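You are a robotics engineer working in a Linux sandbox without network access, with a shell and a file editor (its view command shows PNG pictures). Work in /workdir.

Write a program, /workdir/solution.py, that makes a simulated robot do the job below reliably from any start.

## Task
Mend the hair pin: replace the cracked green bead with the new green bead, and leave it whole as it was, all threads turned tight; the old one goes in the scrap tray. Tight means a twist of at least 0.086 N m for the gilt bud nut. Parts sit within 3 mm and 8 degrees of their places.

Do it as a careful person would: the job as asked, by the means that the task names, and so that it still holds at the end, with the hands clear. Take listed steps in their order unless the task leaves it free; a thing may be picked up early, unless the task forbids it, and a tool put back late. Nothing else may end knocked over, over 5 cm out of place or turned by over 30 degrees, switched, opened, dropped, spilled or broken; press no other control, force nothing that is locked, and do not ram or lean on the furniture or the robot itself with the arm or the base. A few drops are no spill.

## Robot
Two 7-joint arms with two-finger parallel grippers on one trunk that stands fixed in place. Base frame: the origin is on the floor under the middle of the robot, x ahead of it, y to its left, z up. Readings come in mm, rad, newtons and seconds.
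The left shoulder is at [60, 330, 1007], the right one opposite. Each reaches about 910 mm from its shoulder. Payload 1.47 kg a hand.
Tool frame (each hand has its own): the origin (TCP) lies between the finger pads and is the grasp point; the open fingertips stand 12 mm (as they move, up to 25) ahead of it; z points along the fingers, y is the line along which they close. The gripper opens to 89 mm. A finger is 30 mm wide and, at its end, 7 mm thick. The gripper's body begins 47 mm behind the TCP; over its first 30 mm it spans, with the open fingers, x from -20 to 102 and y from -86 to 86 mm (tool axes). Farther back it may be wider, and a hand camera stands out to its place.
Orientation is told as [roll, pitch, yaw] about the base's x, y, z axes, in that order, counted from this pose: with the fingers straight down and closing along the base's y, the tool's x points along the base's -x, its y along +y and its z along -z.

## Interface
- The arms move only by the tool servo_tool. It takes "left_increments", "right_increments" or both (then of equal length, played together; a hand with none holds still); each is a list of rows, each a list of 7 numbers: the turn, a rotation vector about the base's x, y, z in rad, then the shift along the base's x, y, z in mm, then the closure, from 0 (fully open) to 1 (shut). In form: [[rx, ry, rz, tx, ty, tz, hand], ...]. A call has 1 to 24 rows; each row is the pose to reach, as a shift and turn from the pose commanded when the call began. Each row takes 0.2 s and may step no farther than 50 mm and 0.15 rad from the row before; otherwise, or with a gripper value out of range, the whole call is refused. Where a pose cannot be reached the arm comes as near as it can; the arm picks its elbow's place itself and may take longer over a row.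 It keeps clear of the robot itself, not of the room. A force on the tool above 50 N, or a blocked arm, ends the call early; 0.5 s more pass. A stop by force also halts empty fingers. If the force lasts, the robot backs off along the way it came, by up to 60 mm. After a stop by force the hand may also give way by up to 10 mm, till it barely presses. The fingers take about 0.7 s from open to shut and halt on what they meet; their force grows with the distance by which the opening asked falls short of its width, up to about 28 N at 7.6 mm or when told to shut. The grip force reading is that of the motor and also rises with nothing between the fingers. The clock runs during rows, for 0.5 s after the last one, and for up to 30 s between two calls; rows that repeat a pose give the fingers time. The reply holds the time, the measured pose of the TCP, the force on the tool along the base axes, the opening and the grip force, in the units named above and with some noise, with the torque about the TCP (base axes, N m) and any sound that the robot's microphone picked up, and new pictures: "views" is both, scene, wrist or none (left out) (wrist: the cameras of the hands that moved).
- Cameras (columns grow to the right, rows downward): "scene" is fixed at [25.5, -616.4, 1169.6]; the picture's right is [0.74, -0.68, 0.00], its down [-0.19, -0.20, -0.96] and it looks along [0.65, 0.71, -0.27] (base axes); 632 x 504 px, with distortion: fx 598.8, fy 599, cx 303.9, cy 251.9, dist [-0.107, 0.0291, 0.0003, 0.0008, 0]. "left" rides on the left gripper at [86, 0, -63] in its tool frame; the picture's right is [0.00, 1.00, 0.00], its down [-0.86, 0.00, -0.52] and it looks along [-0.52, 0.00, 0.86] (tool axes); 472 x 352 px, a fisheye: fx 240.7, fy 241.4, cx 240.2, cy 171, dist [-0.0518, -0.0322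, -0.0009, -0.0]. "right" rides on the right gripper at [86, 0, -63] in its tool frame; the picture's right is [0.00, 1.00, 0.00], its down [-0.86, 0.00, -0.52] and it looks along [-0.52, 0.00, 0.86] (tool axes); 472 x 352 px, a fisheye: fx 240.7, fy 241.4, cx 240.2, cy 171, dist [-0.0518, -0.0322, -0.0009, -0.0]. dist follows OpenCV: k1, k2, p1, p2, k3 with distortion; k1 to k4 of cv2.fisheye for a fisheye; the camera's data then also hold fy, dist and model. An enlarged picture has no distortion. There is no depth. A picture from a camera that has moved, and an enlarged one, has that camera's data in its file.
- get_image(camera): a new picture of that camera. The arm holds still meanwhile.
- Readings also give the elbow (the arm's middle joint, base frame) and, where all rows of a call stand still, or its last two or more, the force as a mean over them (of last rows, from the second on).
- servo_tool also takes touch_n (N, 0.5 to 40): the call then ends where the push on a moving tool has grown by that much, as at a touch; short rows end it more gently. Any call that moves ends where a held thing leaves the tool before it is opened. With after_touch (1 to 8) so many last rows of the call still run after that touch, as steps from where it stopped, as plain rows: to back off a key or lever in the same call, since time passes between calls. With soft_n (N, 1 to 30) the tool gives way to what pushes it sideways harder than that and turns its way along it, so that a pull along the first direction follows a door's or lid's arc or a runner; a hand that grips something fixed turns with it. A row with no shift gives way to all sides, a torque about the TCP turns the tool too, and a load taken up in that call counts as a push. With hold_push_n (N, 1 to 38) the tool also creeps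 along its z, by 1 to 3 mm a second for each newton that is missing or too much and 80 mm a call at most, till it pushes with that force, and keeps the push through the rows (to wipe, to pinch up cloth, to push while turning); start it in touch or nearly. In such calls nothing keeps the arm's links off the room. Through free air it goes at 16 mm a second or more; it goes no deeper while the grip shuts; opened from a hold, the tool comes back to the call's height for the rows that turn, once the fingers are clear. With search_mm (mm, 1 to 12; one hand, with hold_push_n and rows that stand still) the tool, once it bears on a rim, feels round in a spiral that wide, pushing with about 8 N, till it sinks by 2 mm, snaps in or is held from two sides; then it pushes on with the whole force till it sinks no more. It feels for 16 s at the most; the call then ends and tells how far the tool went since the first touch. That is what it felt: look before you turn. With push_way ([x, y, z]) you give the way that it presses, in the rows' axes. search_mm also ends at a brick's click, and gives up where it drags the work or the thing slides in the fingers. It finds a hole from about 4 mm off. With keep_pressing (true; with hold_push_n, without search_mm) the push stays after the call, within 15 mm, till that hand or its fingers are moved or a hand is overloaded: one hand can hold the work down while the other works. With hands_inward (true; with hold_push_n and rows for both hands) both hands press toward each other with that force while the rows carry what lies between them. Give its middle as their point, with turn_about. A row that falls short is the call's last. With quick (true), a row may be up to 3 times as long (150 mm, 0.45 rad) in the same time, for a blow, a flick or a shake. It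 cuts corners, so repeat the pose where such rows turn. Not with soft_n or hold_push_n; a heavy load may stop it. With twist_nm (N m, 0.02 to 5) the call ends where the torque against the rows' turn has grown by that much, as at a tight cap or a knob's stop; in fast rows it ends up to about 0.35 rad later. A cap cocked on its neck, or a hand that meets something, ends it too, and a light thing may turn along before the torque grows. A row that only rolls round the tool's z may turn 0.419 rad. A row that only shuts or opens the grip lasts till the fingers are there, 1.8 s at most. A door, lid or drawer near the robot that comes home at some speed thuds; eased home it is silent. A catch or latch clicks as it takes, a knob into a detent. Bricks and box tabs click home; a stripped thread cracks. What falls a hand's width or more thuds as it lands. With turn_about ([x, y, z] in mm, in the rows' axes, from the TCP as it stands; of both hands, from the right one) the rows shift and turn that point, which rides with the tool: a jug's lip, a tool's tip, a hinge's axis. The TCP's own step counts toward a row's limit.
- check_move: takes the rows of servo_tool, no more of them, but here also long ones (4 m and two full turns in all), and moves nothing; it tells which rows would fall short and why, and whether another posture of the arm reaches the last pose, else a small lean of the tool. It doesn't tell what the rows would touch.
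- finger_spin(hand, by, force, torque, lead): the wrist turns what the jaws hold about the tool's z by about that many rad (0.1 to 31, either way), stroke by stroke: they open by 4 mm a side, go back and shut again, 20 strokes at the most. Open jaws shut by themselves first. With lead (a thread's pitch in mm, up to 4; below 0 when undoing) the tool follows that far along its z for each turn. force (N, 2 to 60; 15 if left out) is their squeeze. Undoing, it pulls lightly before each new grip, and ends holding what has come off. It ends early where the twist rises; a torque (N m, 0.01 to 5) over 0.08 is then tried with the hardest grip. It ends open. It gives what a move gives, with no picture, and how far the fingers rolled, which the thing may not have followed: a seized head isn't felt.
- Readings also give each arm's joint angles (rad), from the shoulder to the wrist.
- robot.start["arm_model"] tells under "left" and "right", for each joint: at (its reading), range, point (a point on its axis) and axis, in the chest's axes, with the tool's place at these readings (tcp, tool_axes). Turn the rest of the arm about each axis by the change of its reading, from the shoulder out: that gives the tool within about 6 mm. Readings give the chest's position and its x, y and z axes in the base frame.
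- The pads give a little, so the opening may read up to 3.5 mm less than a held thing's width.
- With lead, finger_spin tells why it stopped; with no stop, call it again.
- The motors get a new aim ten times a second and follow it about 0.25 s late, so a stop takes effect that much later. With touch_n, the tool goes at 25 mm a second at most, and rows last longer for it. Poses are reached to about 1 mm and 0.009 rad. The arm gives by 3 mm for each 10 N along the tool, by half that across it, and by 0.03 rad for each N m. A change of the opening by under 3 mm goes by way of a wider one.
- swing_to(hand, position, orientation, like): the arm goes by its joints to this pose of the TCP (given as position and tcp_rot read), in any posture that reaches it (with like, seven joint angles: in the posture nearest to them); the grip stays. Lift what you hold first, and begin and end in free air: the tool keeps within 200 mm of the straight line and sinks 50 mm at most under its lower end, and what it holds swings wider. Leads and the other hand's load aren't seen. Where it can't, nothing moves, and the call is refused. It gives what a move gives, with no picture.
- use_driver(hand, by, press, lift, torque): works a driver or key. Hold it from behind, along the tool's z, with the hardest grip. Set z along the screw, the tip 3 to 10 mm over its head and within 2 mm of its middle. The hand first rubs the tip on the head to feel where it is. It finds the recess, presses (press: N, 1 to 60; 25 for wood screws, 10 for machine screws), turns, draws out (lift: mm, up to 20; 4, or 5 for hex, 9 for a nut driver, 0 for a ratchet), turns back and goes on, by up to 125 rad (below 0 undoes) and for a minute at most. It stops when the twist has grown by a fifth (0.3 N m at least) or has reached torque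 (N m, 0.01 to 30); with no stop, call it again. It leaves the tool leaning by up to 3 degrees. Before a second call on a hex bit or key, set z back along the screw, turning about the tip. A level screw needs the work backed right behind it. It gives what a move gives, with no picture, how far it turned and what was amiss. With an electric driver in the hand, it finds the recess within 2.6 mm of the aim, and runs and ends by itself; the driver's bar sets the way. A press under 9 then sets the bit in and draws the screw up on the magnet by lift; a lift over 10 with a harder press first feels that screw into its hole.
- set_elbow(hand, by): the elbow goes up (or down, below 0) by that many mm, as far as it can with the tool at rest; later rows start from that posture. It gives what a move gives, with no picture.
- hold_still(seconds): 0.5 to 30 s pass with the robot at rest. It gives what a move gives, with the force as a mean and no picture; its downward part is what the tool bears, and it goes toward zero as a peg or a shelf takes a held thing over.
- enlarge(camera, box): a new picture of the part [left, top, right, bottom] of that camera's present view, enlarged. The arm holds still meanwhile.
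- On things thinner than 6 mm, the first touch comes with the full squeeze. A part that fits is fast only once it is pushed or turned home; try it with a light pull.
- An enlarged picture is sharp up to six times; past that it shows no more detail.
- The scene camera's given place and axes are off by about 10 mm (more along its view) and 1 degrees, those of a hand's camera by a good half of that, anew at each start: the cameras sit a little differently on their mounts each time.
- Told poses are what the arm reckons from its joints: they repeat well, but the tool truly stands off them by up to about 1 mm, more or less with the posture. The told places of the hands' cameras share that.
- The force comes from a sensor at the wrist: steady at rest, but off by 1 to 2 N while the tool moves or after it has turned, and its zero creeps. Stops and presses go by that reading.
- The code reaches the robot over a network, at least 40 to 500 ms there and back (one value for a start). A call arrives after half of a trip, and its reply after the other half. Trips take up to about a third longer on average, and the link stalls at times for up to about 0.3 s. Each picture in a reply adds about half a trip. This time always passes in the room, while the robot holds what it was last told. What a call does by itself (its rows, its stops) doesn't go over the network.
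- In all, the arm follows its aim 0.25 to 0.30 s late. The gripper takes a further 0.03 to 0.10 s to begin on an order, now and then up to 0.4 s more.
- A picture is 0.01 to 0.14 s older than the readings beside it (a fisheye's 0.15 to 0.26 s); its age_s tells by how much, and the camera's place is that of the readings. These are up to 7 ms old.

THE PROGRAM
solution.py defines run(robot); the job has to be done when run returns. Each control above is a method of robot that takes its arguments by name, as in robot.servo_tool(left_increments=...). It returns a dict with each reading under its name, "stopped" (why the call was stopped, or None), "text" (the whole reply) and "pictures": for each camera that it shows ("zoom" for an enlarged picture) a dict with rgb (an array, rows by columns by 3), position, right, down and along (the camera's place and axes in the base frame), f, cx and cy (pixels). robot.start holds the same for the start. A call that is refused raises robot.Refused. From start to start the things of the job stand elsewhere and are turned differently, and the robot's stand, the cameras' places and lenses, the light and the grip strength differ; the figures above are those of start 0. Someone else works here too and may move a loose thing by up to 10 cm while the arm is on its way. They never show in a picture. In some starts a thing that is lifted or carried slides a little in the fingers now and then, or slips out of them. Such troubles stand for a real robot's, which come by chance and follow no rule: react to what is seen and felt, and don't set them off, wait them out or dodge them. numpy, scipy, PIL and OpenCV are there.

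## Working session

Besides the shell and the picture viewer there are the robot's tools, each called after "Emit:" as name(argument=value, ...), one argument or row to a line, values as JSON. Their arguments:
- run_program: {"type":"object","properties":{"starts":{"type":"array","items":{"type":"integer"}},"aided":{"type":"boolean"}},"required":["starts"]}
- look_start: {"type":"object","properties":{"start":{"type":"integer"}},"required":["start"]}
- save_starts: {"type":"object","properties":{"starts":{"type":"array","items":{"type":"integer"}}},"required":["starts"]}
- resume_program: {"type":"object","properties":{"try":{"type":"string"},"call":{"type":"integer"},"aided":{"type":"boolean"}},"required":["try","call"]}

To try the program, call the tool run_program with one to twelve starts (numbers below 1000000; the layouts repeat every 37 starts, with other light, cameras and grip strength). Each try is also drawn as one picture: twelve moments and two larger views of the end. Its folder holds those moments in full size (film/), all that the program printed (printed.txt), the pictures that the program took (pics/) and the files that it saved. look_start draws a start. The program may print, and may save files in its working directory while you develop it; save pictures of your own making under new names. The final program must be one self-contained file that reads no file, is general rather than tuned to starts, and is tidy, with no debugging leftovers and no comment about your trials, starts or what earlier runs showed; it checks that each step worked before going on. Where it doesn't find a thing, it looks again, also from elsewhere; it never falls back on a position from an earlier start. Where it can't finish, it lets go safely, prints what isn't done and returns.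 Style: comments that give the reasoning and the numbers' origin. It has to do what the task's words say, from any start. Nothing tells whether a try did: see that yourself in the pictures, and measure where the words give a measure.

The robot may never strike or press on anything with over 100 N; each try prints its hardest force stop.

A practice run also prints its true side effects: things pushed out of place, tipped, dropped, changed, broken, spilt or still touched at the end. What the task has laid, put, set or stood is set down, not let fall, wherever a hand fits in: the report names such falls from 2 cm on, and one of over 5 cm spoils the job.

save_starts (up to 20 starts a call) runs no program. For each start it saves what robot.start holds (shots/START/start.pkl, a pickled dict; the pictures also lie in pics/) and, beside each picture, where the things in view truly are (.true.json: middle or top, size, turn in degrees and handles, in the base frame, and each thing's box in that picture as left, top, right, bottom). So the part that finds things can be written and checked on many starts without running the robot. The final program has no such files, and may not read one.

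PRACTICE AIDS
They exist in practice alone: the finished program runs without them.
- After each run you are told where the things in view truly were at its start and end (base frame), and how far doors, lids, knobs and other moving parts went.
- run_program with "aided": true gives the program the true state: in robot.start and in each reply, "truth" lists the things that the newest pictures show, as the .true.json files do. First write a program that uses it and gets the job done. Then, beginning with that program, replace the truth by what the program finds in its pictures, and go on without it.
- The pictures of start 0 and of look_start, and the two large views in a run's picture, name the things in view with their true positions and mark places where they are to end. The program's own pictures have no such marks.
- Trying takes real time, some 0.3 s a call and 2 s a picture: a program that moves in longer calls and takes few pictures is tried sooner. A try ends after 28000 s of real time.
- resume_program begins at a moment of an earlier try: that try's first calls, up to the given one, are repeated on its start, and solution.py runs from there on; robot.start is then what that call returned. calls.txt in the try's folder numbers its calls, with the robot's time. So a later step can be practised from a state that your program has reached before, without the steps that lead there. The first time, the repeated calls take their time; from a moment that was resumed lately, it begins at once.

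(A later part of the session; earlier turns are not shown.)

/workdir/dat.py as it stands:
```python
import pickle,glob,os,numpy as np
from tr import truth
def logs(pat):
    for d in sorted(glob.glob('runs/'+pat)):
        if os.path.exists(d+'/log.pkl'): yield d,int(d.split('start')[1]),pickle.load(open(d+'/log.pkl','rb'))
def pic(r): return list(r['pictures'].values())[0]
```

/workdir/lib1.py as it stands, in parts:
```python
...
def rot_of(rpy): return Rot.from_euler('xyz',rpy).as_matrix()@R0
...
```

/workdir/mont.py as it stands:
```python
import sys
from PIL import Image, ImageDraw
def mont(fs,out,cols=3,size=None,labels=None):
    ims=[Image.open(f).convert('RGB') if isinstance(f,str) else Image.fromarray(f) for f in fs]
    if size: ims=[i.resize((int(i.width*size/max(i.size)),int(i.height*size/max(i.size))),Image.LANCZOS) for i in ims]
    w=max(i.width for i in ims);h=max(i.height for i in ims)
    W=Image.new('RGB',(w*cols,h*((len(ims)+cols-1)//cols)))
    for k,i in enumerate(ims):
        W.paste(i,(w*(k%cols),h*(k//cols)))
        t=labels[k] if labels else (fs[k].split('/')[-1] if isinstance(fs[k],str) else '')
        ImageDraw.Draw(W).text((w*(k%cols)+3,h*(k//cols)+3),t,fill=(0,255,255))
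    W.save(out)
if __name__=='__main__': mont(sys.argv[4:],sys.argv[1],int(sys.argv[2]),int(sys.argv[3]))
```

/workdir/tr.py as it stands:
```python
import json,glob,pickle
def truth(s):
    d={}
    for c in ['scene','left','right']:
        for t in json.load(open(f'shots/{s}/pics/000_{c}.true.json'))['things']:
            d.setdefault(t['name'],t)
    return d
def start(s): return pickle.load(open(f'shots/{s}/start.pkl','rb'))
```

```bash
cd /workdir; cat cal0.py; ls runs
```

```text
from lib1 import *
from dat import *
from scipy.optimize import least_squares
from scipy.ndimage import map_coordinates,gaussian_filter
np.set_printoptions(precision=2,suppress=True,linewidth=170)
# model params: pad tip z, pad half width, plate tip z, plate half width, outer y, pad rear z, inner y, step z
m0=np.array([22.5,14.5,23.5,15,6.5,-17,0,9.])
def edges(m,w):
    zt,xp,zf,xf,yo,zr,yi,zs=m; h=w/2; E=[]
    for s in (-1,1):
        y=s*(h+yi); o=s*(h+yo)
        E+=[((9,y,zt),(-11,y,zt),(0,-s,0)),((-xp,y,zt-4),(-xp,y,zr+4),(0,-s,0)),((xf,s*(h+3.2),zf),(xf,s*(h+5.8),zf),(0,0,1)),((xf,o,zf-2),(xf,o,zs+4),(0,s,0)),
            ((-xp,s*(h+.5),zr),(-xp,s*(h+1.6),zr),(0,0,-1))]
    P=[];D=[];N=[]
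    for (a,b,n),k in zip(E,[12,16,6,6,3]*2):
        a=np.array(a);b=np.array(b)
        for t in np.linspace(0,1,k): P.append(a+(b-a)*t);D.append((b-a)/np.linalg.norm(b-a));N.append(n)
    return np.array(P),np.array(D),np.array(N,float)
def camtool(r):
    p=pic(r); R=r['R']; return R.T@(p['position']-r['p']),R.T@np.column_stack([p['right'],p['down'],p['along']])
def proj(r,x,P):
    c,A=camtool(r); p=pic(r); q=(P-c-x[:3])@(Rot.from_rotvec(x[3:6]).as_matrix()@A)
    return q[:,:2]/q[:,2:]*p['f']+[p['cx'],p['cy']]
def geo(r,x,m):
    P,D,N=edges(m,r['op']); u=proj(r,x,P); d=proj(r,x,P+D*.1)-u; n=np.column_stack([-d[:,1],d[:,0]]); n/=np.linalg.norm(n,axis=1)[:,None]
    n*=np.sign(((proj(r,x,P+N*.1)-u)*n).sum(1))[:,None]; return u,n
def lg(r): return gaussian_filter(np.log(pic(r)['rgb'][...,0]+15.),.7)
def samp(g,u): return map_coordinates(g,[u[...,1],u[...,0]],order=1,mode='nearest')
def coarse(r,m):
    g=gaussian_filter(lg(r),1.5); best=(-9,)
    u,n=geo(r,np.zeros(6),m); c=u.mean(0); s=np.arange(-70,71,2.); S=np.stack(np.meshgrid(s,s),-1).reshape(-1,1,2)
    for k in np.arange(.85,1.17,.02):
        v=c+(u-c)*k; sc=np.clip(samp(g,v+S+3*n)-samp(g,v+S-3*n),-.2,.4).mean(1); i=sc.argmax()
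        if sc[i]>best[0]: best=(sc[i],v+S[i])
    P=edges(m,r['op'])[0]
    return np.r_[least_squares(lambda x:(proj(r,np.r_[x,0,0,0],P)-best[1]).ravel(),np.zeros(3)).x,0,0,0]
def meas(r,x,m,w):
    g=lg(r); u,n=geo(r,x,m); t=np.arange(-w,w+.01,.1); q=u[:,None]+t[None,:,None]*n[:,None]
    d=np.exp(samp(g,q+n[:,None]*.8))-np.exp(samp(g,q-n[:,None]*.8)); i=d.argmax(1); return q[np.arange(len(u)),i],n
if __name__=='__main__':
    Rs=[[r for t,r in L if t=='fingers'] for d,s,L in logs('00[67]*')]; S=[s for d,s,L in logs('00[67]*')]
    X=np.array([coarse(rs[1],m0) for rs in Rs]); m=m0.copy()
    pr=np.array([4,4,4,.007,.007,.007])
    for w in (8,6,4,3,2):
        Ms=[[meas(r,x,m,w) for r in rs] for rs,x in zip(Rs,X)]
        def f(v):
            m=v[:8]; X=v[8:].reshape(-1,6)*pr; o=[(m-m0)/np.array([2,1,.3,.1,1,5,.1,.01])*.3,v[8:]*.3]; 
            for rs,x,ms in zip(Rs,X,Ms):
                for r,(q,n) in zip(rs,ms): o.append(((proj(r,x,edges_c(tuple(m),r['op']))-q)*n).sum(1))
            return np.concatenate(o)
        import functools
        edges_c=functools.lru_cache(None)(lambda m,w:edges(m,w)[0])
        o=least_squares(f,np.r_[m,(X/pr).ravel()],loss='soft_l1',f_scale=.4,max_nfev=12); m=o.x[:8]; X=o.x[8:].reshape(-1,6)*pr; print(m,np.median(np.abs(o.fun)))
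    for s,x in zip(S,X): print(s,x[:3],np.degrees(x[3:]))
    print(X.mean(0)/pr,X.std(0)/pr)
    pickle.dump((m,dict(zip(S,X))),open('cal0.pkl','wb'))
    ims=[]
    for rs,x in list(zip(Rs,X))[:2]:
        im=cv2.resize(pic(rs[1])['rgb'],None,fx=2,fy=2)
        for u in geo(rs[1],x,m)[0]: cv2.circle(im,tuple(np.round(u*2+.5).astype(int)),1,(0,255,0),-1)
        ims.append(im[150:850])
    from mont import mont; mont(ims,'pics/a.png',2)
003_start0
004_start0
005_start2
006_start0
006_start1
006_start10
006_start17
006_start20
006_start25
006_start28
006_start3
006_start32
006_start34
006_start6
006_start8
007_start11
007_start13
007_start23
007_start24
007_start27
007_start4
007_start7
007_start9
```

View /workdir/start0/pics/000_scene.png

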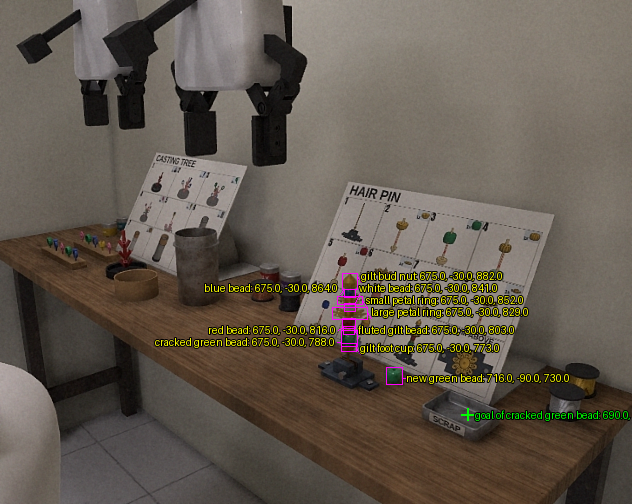

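```bash
cd /workdir; cat > v.py <<'E'
from dat import *; from mont import mont
d,s,L=next(logs('007_start23'))
print([t for t,r in L])
D={}
for t,r in L: D.setdefault(t,[]).append(r)
mont([pic(D['survey'][2])['rgb'],pic(D['fingers'][1])['rgb'],pic(D['nut top'][0])['rgb'],pic(D['on pin blue bead'][0])['rgb'],pic(D['held blue bead'][0])['rgb'],pic(D['lies blue bead'][0])['rgb']],'pics/a.png',3)
print({k:v for k,v in pic(D['fingers'][1]).items() if k!='rgb'})
print(D['fingers'][1].keys())
E
python3 v.py
```

```text
['start', 'survey', 'survey', 'survey', 'fingers', 'fingers', 'nut top', 'nut side', 'nut side', 'nut held', 'nut put', 'on pin blue bead', 'gripped blue bead', 'held blue bead', 'put blue bead', 'on pin small petal ring', 'gripped small petal ring', 'held small petal ring', 'put small petal ring', 'on pin white bead', 'gripped white bead', 'held white bead', 'put white bead', 'on pin large petal ring', 'gripped large petal ring', 'held large petal ring', 'put large petal ring', 'on pin red bead', 'gripped red bead', 'held red bead', 'put red bead', 'on pin fluted gilt bead', 'gripped fluted gilt bead', 'held fluted gilt bead', 'put fluted gilt bead', 'on pin cracked green bead', 'gripped cracked green bead', 'held cracked green bead', 'tray', 'tray', 'put cracked green bead', 'find new green bead', 'lies new green bead', 'over new green bead', 'seated new green bead', 'find fluted gilt bead', 'lies fluted gilt bead', 'over fluted gilt bead', 'seated fluted gilt bead', 'find red bead', 'lies red bead', 'over red bead', 'seated red bead', 'find large petal ring', 'lies large petal ring', 'over large petal ring', 'seated large petal ring', 'find white bead', 'lies white bead', 'over white bead', 'seated white bead', 'find small petal ring', 'lies small petal ring',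 'over small petal ring', 'seated small petal ring', 'find blue bead', 'lies blue bead', 'over blue bead', 'seated blue bead', 'nut lies', 'nut over', 'nut spun', 'nut spun', 'nut spun']
{'position': array([ 672.3,  -81.7, 1047.1]), 'right': array([ 0.3409, -0.94  , -0.0032]), 'down': array([-0.8904, -0.3218, -0.322 ]), 'along': array([ 0.3017,  0.1126, -0.9467]), 'f': 486.6, 'cx': 239.7, 'cy': 45.8, 'age_s': 0.159}
dict_keys(['stopped', 'text', '2.02 times; it has an f, cx and cy of its own', 'truth', 'pictures', 'p', 'R', 'op'])
```

View /workdir/pics/a.png

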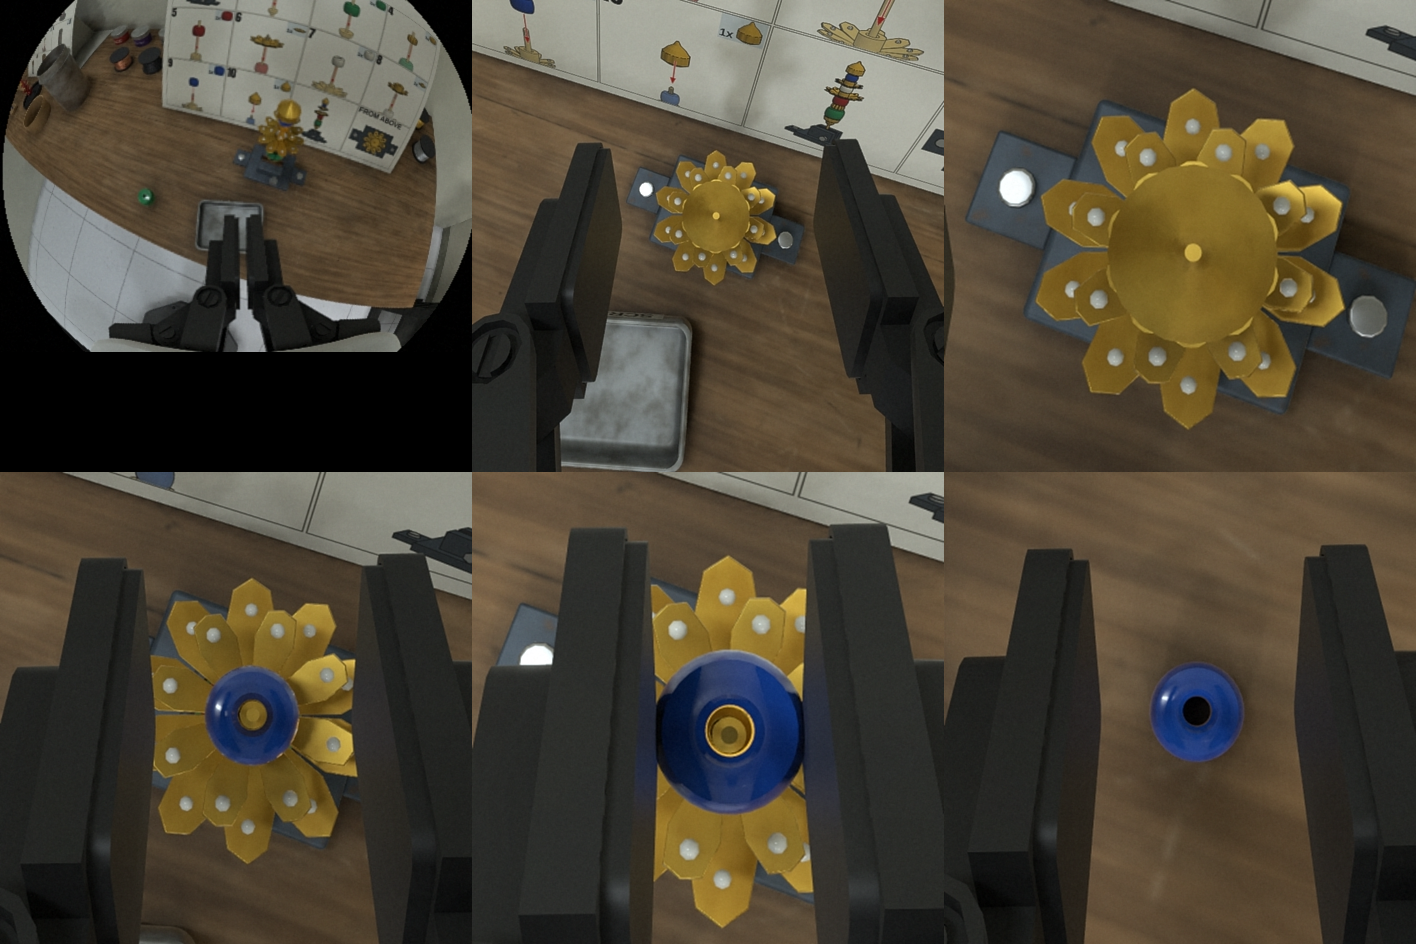

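```bash
cd /workdir; cat > v.py <<'E'
from dat import *; from mont import mont
d,s,L=next(logs('007_start27'))
a=[(t,pic(r)['rgb']) for t,r in L if t.startswith('lies')]+[(t,pic(r)['rgb']) for t,r in L if t.startswith('over')]+[(t,pic(r)['rgb']) for t,r in L if t in('nut over','nut lies','nut put','put cracked green bead','nut held','seated new green bead')]
mont([x[1] for x in a],'pics/a.png',5,300,[x[0] for x in a])
E
python3 v.py
```

```text
(no output)
```

View /workdir/pics/a.png

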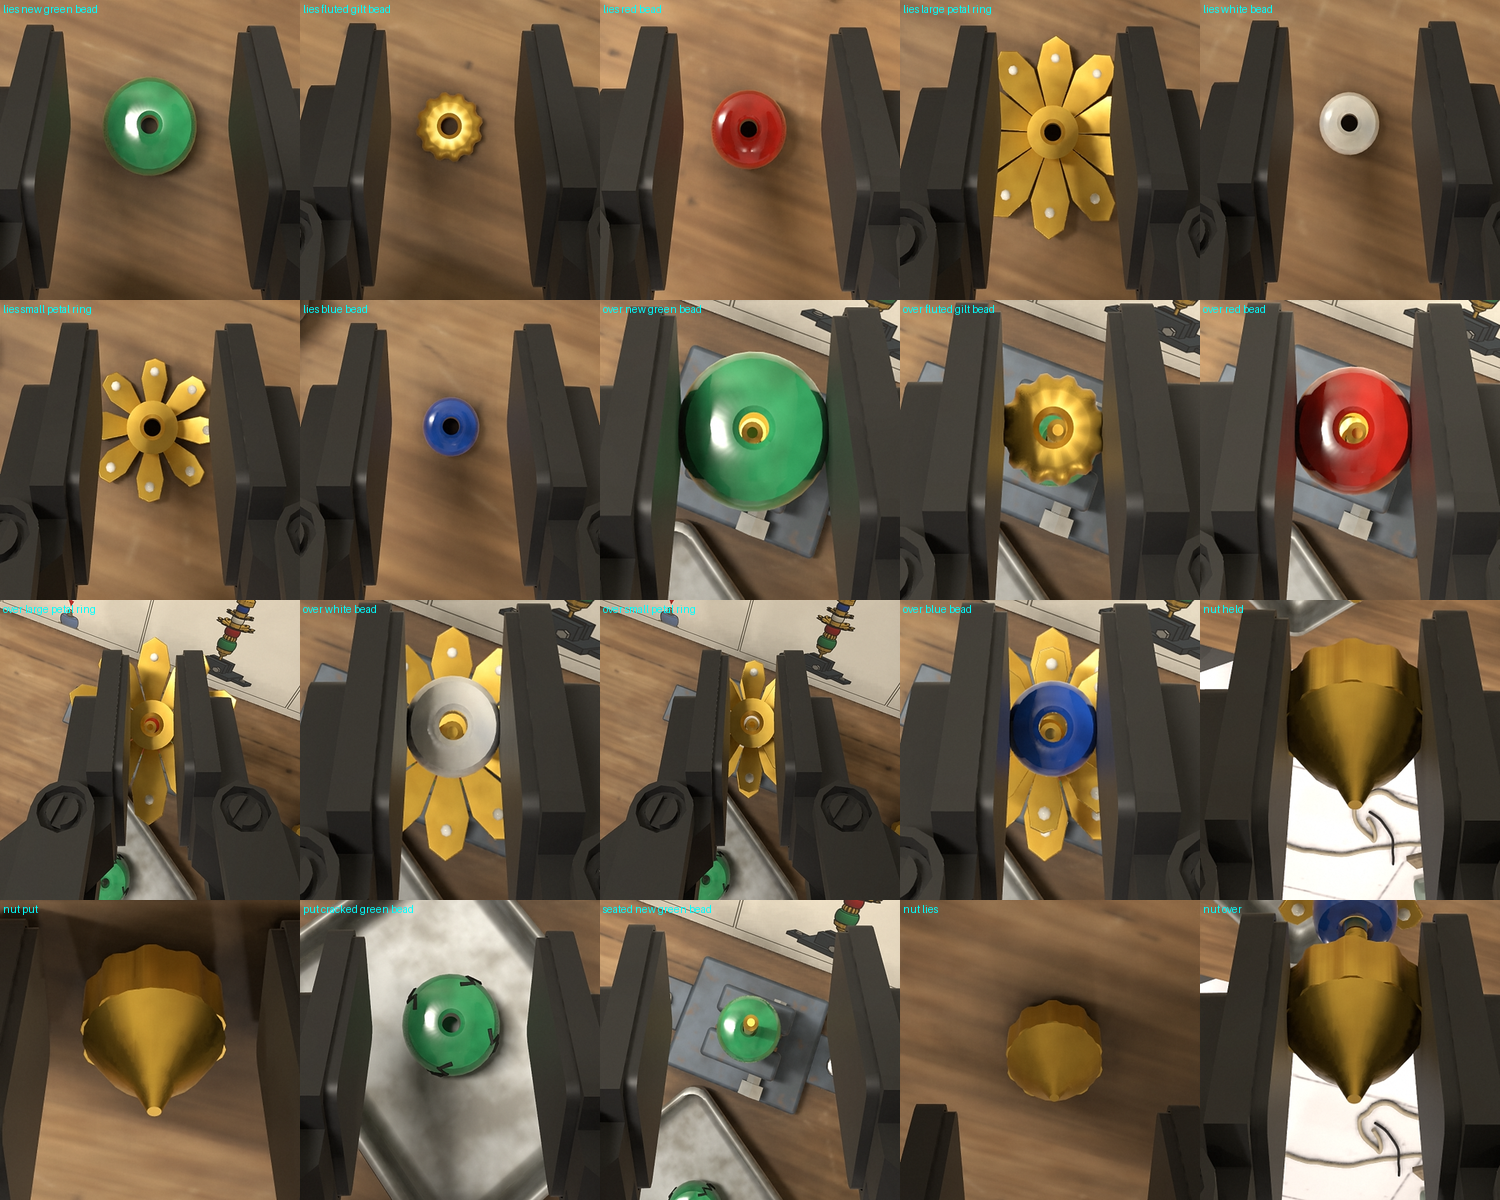

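```bash
cd /workdir; ls runs/007_start27 runs/007_start27/pics | head -24; sed -n '20,26p' runs/007_start27/calls.txt | cut -c1-400; cat runs/007_start27/pics/$(ls runs/007_start27/pics | grep zoom.json | head -1) | cut -c1-600; du -sh runs; df -h . | tail -1; python3 -c "
from tr import *
s=start(0); print(s.keys()); print({k:(v if k!='rgb' else v.shape) for k,v in s['pictures']['scene'].items()}); print({k:(v if k!='rgb' else v.shape) for k,v in s['pictures']['left'].items()}); print(s['arm_model']['left']['range'],s['arm_model']['right']['range'])"
```

```text
runs/007_start27:
calls.txt
film
film.png
log.pkl
pics
printed.txt
solution.py

runs/007_start27/pics:
000_left.json
000_left.png
000_right.json
000_right.png
000_scene.json
000_scene.png
005_right.json
005_right.png
007_right.json
007_right.png
010_right.json
010_right.png
012_zoom.json
012_zoom.png
20 201.0 s finger_spin
21 202.7 s servo_tool
22 207.1 s servo_tool
23 207.2 s enlarge
24 208.5 s servo_tool
25 210.2 s servo_tool
26 212.7 s servo_tool
{"position": [542.2, -81.0, 1059.7], "right": [0.3434, -0.9392, 0.0035], "down": [-0.8883, -0.326, -0.3236], "along": [0.305, 0.108, -0.9462], "f": 486.6, "cx": 236.4, "cy": 46.2, "age_s": 0.213}
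700M	runs
/dev/vda        252G  2.2G   79G   3% /
dict_keys(['stopped', 'text', 'time_s', 'left_position', 'left_tcp_rot', 'left_contact_force', 'left_torque', 'left_opening', 'left_finger_force', 'left_joint angles', 'left_elbow', 'right_position', 'right_tcp_rot', 'right_contact_force', 'right_torque', 'right_opening', 'right_finger_force', 'right_joint angles', 'right_elbow', 'chest position', 'chest axes', 'pictures', 'arm_model'])
{'position': array([  25.5, -616.4, 1169.6]), 'right': array([ 0.7362, -0.6767,  0.    ]), 'down': array([-0.1855, -0.2018, -0.9617]), 'along': array([ 0.6508,  0.708 , -0.2742]), 'f': 598.8, 'cx': 303.9, 'cy': 251.9, 'fy': 599.0, 'dist': array([-0.107 ,  0.0291,  0.0003,  0.0008,  0.    ]), 'model': 'radial', 'age_s': 0.055, 'rgb': (504, 632, 3)}
{'position': array([ 291.6,  105.1, 1197.5]), 'right': array([5.e-04, 1.e+00, 6.e-04]), 'down': array([ 8.552e-01, -7.000e-04,  5.182e-01]), 'along': array([ 5.182e-01,  2.000e-04, -8.552e-01]), 'f': 240.7, 'cx': 240.2, 'cy': 171.0, 'fy': 241.4, 'dist': array([-0.0518, -0.0322, -0.0009, -0.    ]), 'model': 'fisheye', 'age_s': 0.175, 'rgb': (352, 472, 3)}
[[-3.05433, 3.05433], [-2.02458, 2.05949], [-3.05433, 3.05433], [-0.05236, 3.15905], [-3.05433, 3.05433], [-1.65806, 3.10669], [-3.05433, 3.05433]] [[-3.05433, 3.05433], [-2.02458, 2.05949], [-3.05433, 3.05433], [-0.05236, 3.15905], [-3.05433, 3.05433], [-1.65806, 3.10669], [-3.05433, 3.05433]]
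```

```bash
mkdir -p /workdir/src && cd /workdir && cat > vis.py <<'E'
import numpy as np, cv2
from scipy.spatial.transform import Rotation
UP = np.array([0.0, 0.0, 1.0])
class View:
    def __init__(self, picture, shift=0.0):
        self.rgb = picture.get("rgb")
        self.position = np.array(picture["position"], float) + shift
        self.axes = np.column_stack([picture[k] for k in ("right", "down", "along")])
        self.focal = np.array([picture["f"], picture.get("fy", picture["f"])])
        self.centre = np.array([picture["cx"], picture["cy"]])
        self.fisheye = picture.get("model") == "fisheye"
        self.dist = np.r_[picture.get("dist", []), np.zeros(5)][:5]
        self._edges = {}
    def pixels(self, points):
        local = (np.asarray(points, float) - self.position) @ self.axes
        xy, depth = local[..., :2], local[..., 2:]
        off_axis = np.linalg.norm(xy, axis=-1, keepdims=True) + 1e-9
        angle = np.arctan2(off_axis, depth)
        if self.fisheye:
            radius = angle * np.polyval([*self.dist[3::-1], 1], angle ** 2)
        else:
            radius = np.tan(angle) * np.polyval([*self.dist[[4, 1, 0]], 1], np.tan(angle) ** 2)
        return np.where(angle < 1.15, xy / off_axis * radius * self.focal + self.centre, -1e4)
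    def ray(self, pixel):
        return self.axes @ np.r_[(pixel - self.centre) / self.focal, 1.0]
    def edges(self, blur):
        if blur not in self._edges:
            image = cv2.GaussianBlur(np.sqrt(self.rgb.astype(np.float32) + 10), (0, 0), blur)
            gy, gx = np.gradient(image, axis=(0, 1))
            doubled = ((gx + 1j * gy) ** 2).sum(2)
            strength = np.sqrt((gx ** 2 + gy ** 2).sum(2)) + 1e-6
            self._edges[blur] = (doubled / (strength * (strength + 0.5 / blur))).astype(np.complex64)
        return self._edges[blur]
    def slide(self, outline, origin, reach, blur=1.2):
        points, tangents = outline[:, :3] + origin, outline[:, 3:]
        at = self.pixels(points)
        along = (self.pixels(points + 0.05 * tangents) - at) @ [1, 1j]
        weights = -np.conj(along / abs(along)) ** 2
        n = int(reach * self.focal[0] / ((origin - self.position) @ self.axes[:, 2])) + 2
        field = self.edges(blur)
        size = 2 * n + 1
        padded = np.pad(field, size)
        score = np.zeros((size, size), np.float32)
        for (u, v), weight in zip(np.round(at).astype(int) + size - n, weights):
            if 0 <= u < padded.shape[1] - size and 0 <= v < padded.shape[0] - size:
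                score += (padded[v:v + size, u:u + size] * np.complex64(weight)).real
        v, u = np.array(np.unravel_index(score[1:-1, 1:-1].argmax(), (size - 2, size - 2))) + 1
        du, gain_u = vertex(score[v, u - 1:u + 2]); dv, gain_v = vertex(score[v - 1:v + 2, u])
        return self.pixels(origin) + [u + du - n, v + dv - n], (score[v, u] + gain_u + gain_v) / len(at)
def vertex(three):
    a, b, c = three
    x = float(np.clip((c - a) / (2 * max(2 * b - a - c, 1e-9)), -0.5, 0.5))
    return x, (c - a) * x / 4
def line(a, b, count):
    a, b = np.array(a, float), np.array(b, float)
    return np.column_stack([np.linspace(a, b, count), np.tile((b - a) / np.linalg.norm(b - a), (count, 1))])
def circle(radius, height, count):
    a = np.arange(count) * 2 * np.pi / count
    return np.column_stack([radius * np.cos(a), radius * np.sin(a), a * 0 + height, -np.sin(a), np.cos(a), a * 0])
def fit_level(view, outline, guess, reach, blur=1.2):
    origin = np.array(guess, float)
    for span in (reach, 1.0):
        pixel, score = view.slide(outline, origin, span, blur)
        ray = view.ray(pixel)
        origin = view.position + ray * (origin[2] - view.position[2]) / ray[2]
    return origin, score
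def fit_free(view, outline, guess, reach, depth_reach):
    origin = np.array(guess, float)
    for span, depths, blur in ((reach, np.arange(-depth_reach, depth_reach + 1, 3.0), 2.5), (1.5, np.arange(-4, 4.1, 1.0), 1.2), (0.5, np.arange(-1.5, 1.6, .5), 1.2)):
        distance = np.linalg.norm(origin - view.position)
        way = (origin - view.position) / distance
        fits = [view.slide(outline, origin + way * d, span, blur) for d in depths]
        i = int(np.argmax([s for _, s in fits]))
        pixel, score = fits[i]
        ray = view.ray(pixel)
        origin = view.position + ray / np.linalg.norm(ray) * (distance + depths[i])
    return origin, score
E
cat > cal1.py <<'E'
from vis import *
from dat import *
from mont import mont
import time
np.set_printoptions(precision=2,suppress=True,linewidth=170)
m0=dict(zt=22.5,xp=14.5,zf=23.5,xf=15,yo=6.5,zr=-17,zs=9.,xs=15)
def outline(m,w):
    h=w/2;E=[]
    for s in(-1,1):
        E+=[line((10,s*h,m['zt']),(-12,s*h,m['zt']),20),line((-m['xp'],s*h,m['zt']-3),(-m['xp'],s*h,m['zr']+3),30),
            line((m['xf'],s*(h+2.5),m['zf']),(m['xf'],s*(h+5.8),m['zf']),14),line((m['xf'],s*(h+m['yo']),m['zf']-2),(m['xf'],s*(h+m['yo']),m['zs']+3),12)]
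    return np.vstack(E)
def toolview(r):
    v=View(pic(r)); v.position=r['R'].T@(v.position-r['p']); v.axes=r['R'].T@v.axes; return v
def draw(v,O,o,k=2):
    im=cv2.resize(v.rgb,None,fx=k,fy=k,interpolation=cv2.INTER_CUBIC)
    for u in v.pixels(O[:,:3]+o): cv2.circle(im,tuple(np.round(u*k+(k-1)/2).astype(int)),1,(0,255,255),-1)
    return im
if __name__=='__main__':
    ims=[]
    for d,s,L in logs('00[67]*'):
        out=[]
        for t,r in L:
            if t=='fingers':
                t0=time.time();v=toolview(r);O=outline(m0,r['op']);o,sc=fit_free(v,O,np.zeros(3),16,15); out+=[o,round(float(sc),2)]
        print(s,*out,r['op'],round(time.time()-t0,1)); ims.append(draw(v,O,o)[150:850])
    mont(ims[:2],'pics/a.png',2)
E
python3 cal1.py
```

```text
0 [ 2.18 -4.83  0.25] 0.65 [ 2.25 -5.11 -0.52] 0.58 49.5 0.1
1 [-0.09  3.1  -4.61] 0.63 [ 1.74  2.96 -5.47] 0.56 49.6 0.1
10 [ 8.38 -1.68 -1.43] 0.63 [ 8.7  -2.35 -1.03] 0.62 50.0 0.1
17 [  0.35   3.52 -11.32] 0.62 [  0.31   2.76 -11.31] 0.59 49.7 0.1
20 [-0.93 -5.02  0.25] 0.61 [-0.64 -5.44 -0.18] 0.54 50.0 0.1
25 [  7.41   3.79 -14.17] 0.6 [  7.14   3.42 -13.69] 0.62 49.6 0.1
28 [ 3.32 -3.72 -3.16] 0.65 [ 3.2  -3.98 -3.34] 0.56 50.0 0.1
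3 [-2.9   2.81 -4.16] 0.64 [-2.09  2.4  -4.75] 0.53 49.2 0.1
32 [-0.9   1.63 -6.67] 0.63 [-0.51  2.06 -6.98] 0.54 49.1 0.1
34 [-5.76 -1.12  0.55] 0.61 [-5.82  0.12  0.46] 0.63 49.3 0.1
6 [ 4.39 -5.69 -7.93] 0.63 [ 4.2  -5.43 -8.19] 0.58 50.0 0.1
8 [-2.16 -2.13  8.61] 0.69 [-2.27 -2.49  8.47] 0.58 49.6 0.1
11 [ 2.21  2.23 -7.35] 0.59 [ 3.44  2.18 -6.44] 0.49 26.7 0.1
13 [-1.88 -5.98 -7.38] 0.59 [-1.9  -5.73 -7.41] 0.53 0.0 0.1
23 [-4.04  1.32 -3.15] 0.55 [-5.26  2.08 -3.15] 0.55 34.0 0.1
24 [-0.87  2.09 13.19] 0.65 [-0.24  2.07 13.22] 0.65 0.0 0.1
27 [-7.11  0.69  7.19] 0.65 [-6.4   1.49  6.49] 0.65 32.8 0.1
4 [ 7.01  7.73 -1.16] 0.62 [ 6.89  8.09 -1.3 ] 0.54 26.9 0.1
9 [-7.45  6.06 -8.17] 0.63 [-8.13  6.3  -8.26] 0.57 26.8 0.1
```

View /workdir/pics/a.png

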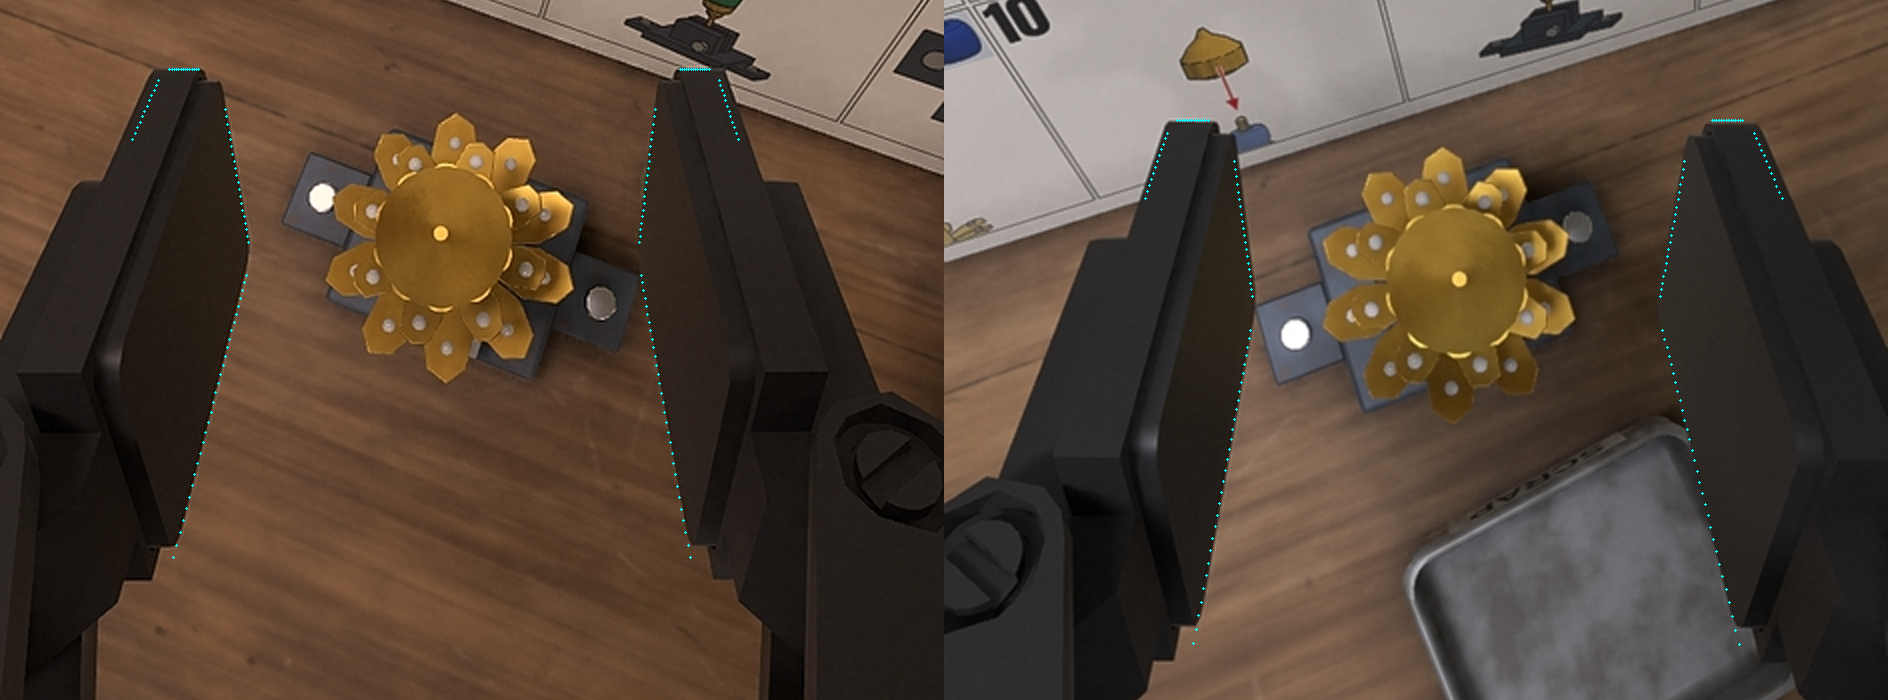

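```bash
cd /workdir && cat > cal2.py <<'E'
from cal1 import *
from lib1 import rot_of
def mount(L):
    s=L[0][1]; p=pic(L[1][1]); side=list(L[1][1]['pictures'])[0]
    R=rot_of(s[side+'_tcp_rot']); v=View(s['pictures'][side]); return R.T@(v.position-s[side+'_position']),R.T@v.axes
def tv(r,M):
    v=View(pic(r)); v.position,v.axes=M; return v
def outline(m,w):
    h=w/2;E=[]
    for s in(-1,1):
        E+=[line((10,s*h,m['zt']),(-12,s*h,m['zt']),20),line((-m['xp'],s*h,19),(-m['xp'],s*h,-11),30),
            line((15,s*(h+3),m['zf']),(15,s*(h+6.3),m['zf']),14),line((15,s*(h+m['yo']),21),(15,s*(h+m['yo']),7),12),
            line((m['xs'],s*(h+m['ys']-3),m['zs']),(m['xs'],s*(h+m['ys']-.4),m['zs']),8),line((m['xs'],s*(h+m['ys']),m['zs']-1),(m['xs'],s*(h+m['ys']),m['zs']-14),12)]
    return np.vstack(E)
m=dict(zt=22.5,xp=14.5,zf=23.5,yo=7,xs=7.5,ys=12.5,zs=10.5)
if __name__=='__main__':
    D=[]
    for d,s,L in logs('006*'):
        M=mount(L); D+=[(s,tv(r,M),r['op']) for t,r in L if t=='fingers']
        print(s,M[0],M[1][:,2]*100,end=';')
    print()
    for it in range(3):
        Os=[fit_free(v,outline(m,w),np.zeros(3),16,18) for s,v,w in D]
        def sc(m): return np.mean([v.slide(outline(m,w),o,0,1.2)[1] for (s,v,w),(o,_) in zip(D,Os)])
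        for k in ('yo','ys','zs','zt','xp'):
            c=m[k]+np.arange(-2.4,2.5,.3)/(1+it); m[k]=round(float(c[np.argmax([sc({**m,k:x}) for x in c])]),2)
        print(m,sc(m))
    for i in range(0,len(D),2): print(D[i][0],Os[i][0],Os[i+1][0],'%.2f %.2f'%(Os[i][1],Os[i+1][1]),D[i][2],D[i+1][2])
    mont([draw(D[i][1],outline(m,D[i][2]),Os[i][0])[150:850] for i in (1,9)],'pics/a.png',2)
E
python3 cal2.py
```

```text
0 [ 86.17   0.   -63.47] [-51.71   0.1   85.59];1 [ 85.6    0.54 -63.3 ] [-51.75  -0.    85.56];10 [ 86.4   -0.37 -63.7 ] [-51.7    0.03  85.6 ];17 [ 85.66  -0.2  -63.81] [-51.75  -0.03  85.57];20 [ 86.5   0.3 -63.5] [-51.77   0.1   85.55];25 [ 86.2    0.17 -63.4 ] [-51.93   0.15  85.47];28 [ 85.37   0.4  -63.37] [-51.69   0.    85.6 ];3 [ 87.15  -0.28 -63.25] [-51.68  -0.    85.61];32 [ 85.3   -0.45 -63.1 ] [-51.67  -0.12  85.62];34 [ 86.3   0.3 -63.7] [-51.7   -0.12  85.6 ];6 [ 86.3    0.04 -63.8 ] [-51.85  -0.08  85.51];8 [ 86.7    0.87 -63.3 ] [-51.68  -0.06  85.61];
{'zt': 23.4, 'xp': 14.5, 'zf': 23.5, 'yo': 7.3, 'xs': 7.5, 'ys': 14.0, 'zs': 12.9} 0.69351083
{'zt': 23.25, 'xp': 14.5, 'zf': 23.5, 'yo': 7.3, 'xs': 7.5, 'ys': 14.0, 'zs': 13.5} 0.71687764
{'zt': 23.45, 'xp': 14.5, 'zf': 23.5, 'yo': 7.3, 'xs': 7.5, 'ys': 14.1, 'zs': 13.7} 0.72115535
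0 [ 2.6  -4.5  -0.86] [ 2.5  -4.52 -1.  ] 0.78 0.70 49.5 49.5
1 [-0.73  4.52 -5.5 ] [-0.74  4.55 -5.52] 0.76 0.67 49.6 49.6
10 [ 8.28 -2.32 -1.55] [ 8.29 -2.33 -1.53] 0.76 0.72 50.0 50.0
17 [ -0.72   2.57 -11.91] [ -0.76   2.65 -11.97] 0.75 0.69 49.7 49.7
20 [-0.42 -4.09 -0.73] [-0.32 -4.12 -0.59] 0.74 0.68 50.0 50.0
25 [  6.17   4.28 -14.26] [  6.54   4.23 -14.6 ] 0.69 0.69 49.6 49.6
28 [ 1.94 -2.65 -4.21] [ 1.93 -2.65 -4.23] 0.78 0.71 50.0 50.0
3 [-1.34  2.46 -3.72] [-1.35  2.48 -3.74] 0.77 0.67 49.2 49.2
32 [-2.05  0.7  -7.4 ] [-2.04  0.71 -7.38] 0.76 0.67 49.1 49.1
34 [-6.91 -0.58  1.51] [-6.61 -0.56  1.08] 0.74 0.70 49.3 49.3
6 [ 3.94 -5.88 -8.6 ] [ 3.92 -5.83 -8.62] 0.72 0.67 50.0 50.0
8 [-2.19 -0.89  9.41] [-1.88 -0.9   9.  ] 0.79 0.68 49.6 49.6
```

View /workdir/pics/a.png

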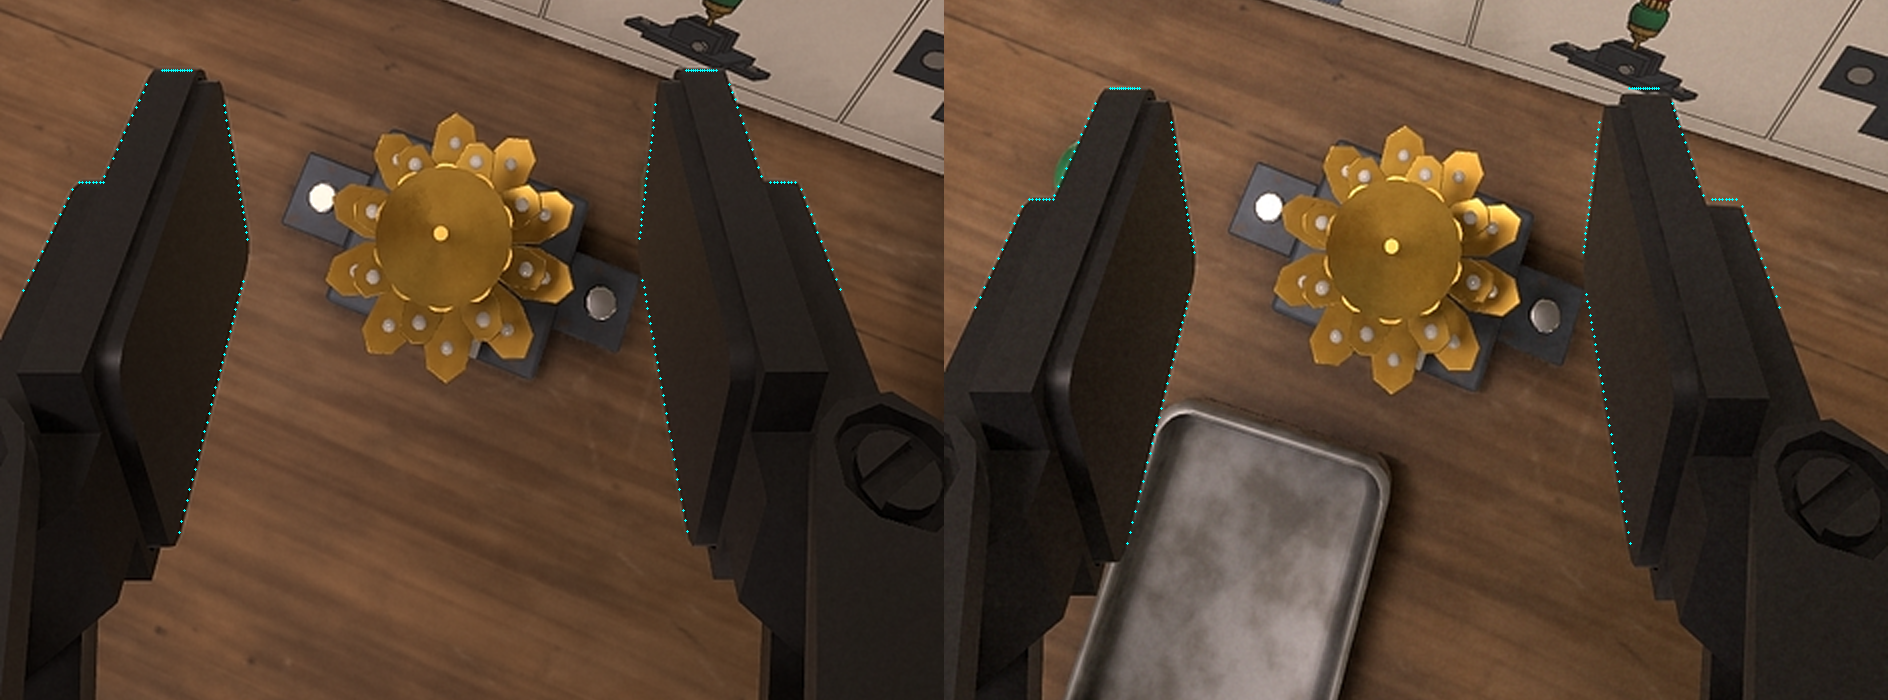

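```bash
cd /workdir && cat > v.py <<'E'
from cal2 import *
for pat in ('007_start23','005*'):
  d,s,L=next(logs(pat))
  print(mount(L)[0] if L[0][0]=='start' else '')
  for t,r in L[1:]:
    if t.startswith(('on pin','over','lies','nut','gripped')) and not t.endswith(('ring','white bead')):
        v=toolview(r); print('%-26s'%t,v.position,v.axes[:,2]*100,r['p'],pic(r)['position'])
E
python3 v.py
```

```text
[ 86.     0.27 -63.3 ]
nut top                    [ 85.98   0.24 -64.01] [-51.65  -0.07  85.63] [665.9 -83.2 940.1] [ 672.1  -81.5 1047.1]
nut side                   [ 85.87  -0.42 -62.83] [-51.94  -0.07  85.45] [675.1 -80.2 935.8] [755.5 -50.4 998.8]
nut side                   [ 85.89  -0.07 -63.5 ] [-51.71   0.01  85.6 ] [673.8 -80.7 895. ] [754.5 -51.3 958.5]
nut held                   [ 86.24  -0.02 -63.33] [-51.79   0.02  85.55] [674.9 -80.  924.5] [755.8 -50.5 988. ]
nut put                    [ 85.99  -0.24 -63.63] [-51.83  -0.    85.52] [ 650.5 -190.4  746.1] [ 731.1 -160.8  809.9]
on pin blue bead           [ 86.5   -0.5  -63.38] [-51.79  -0.07  85.55] [665.3 -83.8 927.2] [ 671.6  -80.6 1034.2]
gripped blue bead          [ 86.46  -0.31 -63.43] [-51.8   -0.1   85.54] [665.4 -83.4 887.7] [671.7 -80.4 994.7]
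on pin red bead            [ 86.52   0.09 -63.48] [-51.79  -0.07  85.54] [665.4 -83.3 928. ] [ 671.8  -81.2 1035.1]
gripped red bead           [ 86.41  -0.43 -63.3 ] [-51.81  -0.13  85.53] [666.  -83.7 837.2] [672.3 -81.1 944.1]
on pin fluted gilt bead    [ 86.13  -1.72 -64.12] [-51.73  -0.21  85.57] [666.6 -83.9 927.2] [ 671.9  -80.3 1034.4]
gripped fluted gilt bead   [ 86.52   0.12 -63.34] [-51.74  -0.17  85.58] [665.5 -83.4 827. ] [672.1 -81.2 934. ]
on pin cracked green bead  [ 86.27  -0.6  -63.65] [-51.69  -0.19  85.61] [666.  -83.3 927.9] [ 672.1  -80.6 1034.9]
gripped cracked green bead [ 86.28  -0.1  -63.62] [-51.71  -0.13  85.59] [666.1 -83.2 809.1] [672.3 -81.  916.1]
lies new green bead        [ 86.28  -0.3  -63.53] [-51.77  -0.05  85.56] [557.6  77.3 787.3] [564.3  79.9 894.2]
over new green bead        [ 86.29   0.08 -63.37] [-51.64  -0.09  85.64] [666.  -83.6 912.7] [ 673.1  -81.1 1019.5]
lies fluted gilt bead      [ 86.11  -0.39 -63.55] [-51.79  -0.07  85.54] [ 640.4 -333.8  787.5] [ 646.7 -331.1  894.3]
over fluted gilt bead      [ 86.47   0.04 -63.58] [-51.82  -0.21  85.53] [665.3 -82.9 910.7] [ 671.9  -80.4 1017.8]
lies red bead              [ 86.48  -0.16 -63.55] [-51.79  -0.08  85.55] [ 570.4 -303.6  787.3] [ 576.8 -301.1  894.4]
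over red bead              [ 86.35  -0.18 -63.23] [-51.82  -0.14  85.53] [666.3 -83.7 911.7] [ 672.8  -81.  1018.5]
lies blue bead             [ 85.91  -0.39 -63.43] [-51.73  -0.1   85.59] [ 571.  -162.2  788.1] [ 576.7 -159.5  894.7]
over blue bead             [ 86.24   0.29 -63.37] [-51.83  -0.14  85.52] [665.2 -83.3 910.5] [ 671.7  -81.1 1017.3]
nut lies                   [ 85.5   -0.07 -63.54] [-51.63   0.03  85.64] [ 650.6 -190.1  790.1] [ 731.3 -161.1  853.3]
nut over                   [ 85.91  -0.06 -63.1 ] [-51.86  -0.08  85.5 ] [675.5 -79.9 908.8] [756.3 -50.7 971.9]
nut spun                   [ 86.59   0.11 -63.14] [-51.67   0.06  85.61] [674.9 -80.2 902.9] [ 593.3 -110.1  965.6]
nut spun                   [ 86.49   0.08 -63.17] [-51.78  -0.02  85.56] [675.  -79.9 901.4] [ 593.1 -109.6  963.7]
nut spun                   [ 85.96  -0.08 -63.56] [-51.8    0.01  85.55] [674.5 -80.1 901.3] [759.6 -85.2 965.8]

nut top                    [ 86.69   0.19 -62.88] [-51.67   0.08  85.61] [665.7  23.1 942.3] [ 673.1   20.2 1049.1]
nut side                   [ 87.35   0.12 -63.25] [-51.9    0.14  85.48] [674.7  19.4 935.5] [756.5 -10.5 999.1]
nut side                   [ 87.35   0.12 -63.25] [-51.85   0.12  85.5 ] [675.2  20.3 892.4] [757.   -9.6 956. ]
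nut held                   [ 87.04   1.06 -63.26] [-51.76   0.09  85.56] [674.8  20.9 924.8] [756.1  -9.3 988.5]
nut put                    [ 87.03   0.49 -62.93] [-51.88   0.09  85.5 ] [650.1 130.2 745.6] [731.7 100.3 808.7]
on pin blue bead           [ 87.01   0.17 -62.88] [-51.71   0.19  85.6 ] [665.4  23.7 927.6] [ 672.3   21.  1034.7]
gripped blue bead          [ 86.9    0.1  -62.54] [-51.78   0.17  85.55] [665.7  23.5 886.8] [672.8  20.8 993.6]
on pin red bead            [ 86.53   1.14 -62.56] [-51.79   0.27  85.55] [666.3  23.6 926.9] [ 673.    19.6 1033.4]
gripped red bead           [ 86.79   0.25 -62.56] [-51.74   0.18  85.58] [665.6  23.  837.2] [672.8  19.9 943.9]
on pin fluted gilt bead    [ 86.68   0.19 -63.  ] [-51.72   0.12  85.59] [665.5  24.1 928.3] [ 672.3   21.4 1035.2]
gripped fluted gilt bead   [ 86.83   0.33 -62.5 ] [-51.77   0.16  85.55] [665.2  23.8 827.6] [672.4  20.8 934.3]
on pin cracked green bead  [ 86.8    0.24 -62.54] [-51.78   0.06  85.54] [665.4  23.7 928.6] [ 672.7   20.8 1035.3]
gripped cracked green bead [ 87.02   0.4  -62.59] [-51.85   0.17  85.5 ] [665.8  23.  808.7] [673.1  19.8 915.6]
lies new green bead        [ 86.59   0.37 -62.66] [-51.82   0.18  85.52] [556.9 124.2 786.9] [564.  121.1 893.5]
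over new green bead        [ 86.76   0.45 -62.76] [-51.7    0.11  85.6 ] [666.3  23.7 913.3] [ 673.4   20.5 1020.1]
lies fluted gilt bead      [ 85.92  -0.12 -62.31] [-51.88   0.01  85.5 ] [ 570.4 -157.1  788.7] [ 577.2 -159.3  894.6]
over fluted gilt bead      [ 86.52   0.67 -62.39] [-51.98   0.21  85.44] [665.8  24.  911.4] [ 672.7   20.8 1017.8]
lies red bead              [ 86.68   0.12 -62.56] [-51.7    0.07  85.6 ] [571.2 262.8 788.7] [578.7 260.1 895.3]
over red bead              [ 86.49   0.76 -62.26] [-51.93   0.25  85.45] [666.3  23.8 912.3] [ 673.1   20.4 1018.6]
lies blue bead             [ 86.88   0.5  -62.76] [-51.81   0.18  85.53] [640.8 203.2 787.9] [647.9 200.1 894.8]
over blue bead             [ 86.6   -0.03 -62.78] [-51.73   0.16  85.58] [665.8  23.  911.9] [ 672.8   20.5 1018.6]
nut lies                   [ 86.69   0.27 -62.38] [-51.81   0.17  85.53] [650.4 130.4 791.1] [731.9 100.5 853.3]
nut over                   [ 86.92  -0.11 -63.07] [-51.73   0.02  85.58] [674.7  19.6 908. ] [756.6  -9.9 970.9]
nut spun                   [ 85.59  -0.32 -63.29] [-51.61  -0.26  85.65] [675.5  19.1 900.9] [591.2   3.9 964.1]
nut spun                   [ 85.64  -0.43 -63.27] [-51.58  -0.    85.66] [675.6  19.3 898.5] [594.1  -8.8 961. ]
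nut spun                   [ 86.84   0.34 -63.47] [-51.72   0.08  85.58] [675.5  19.1 898.5] [761.2   4.3 961.8]
```

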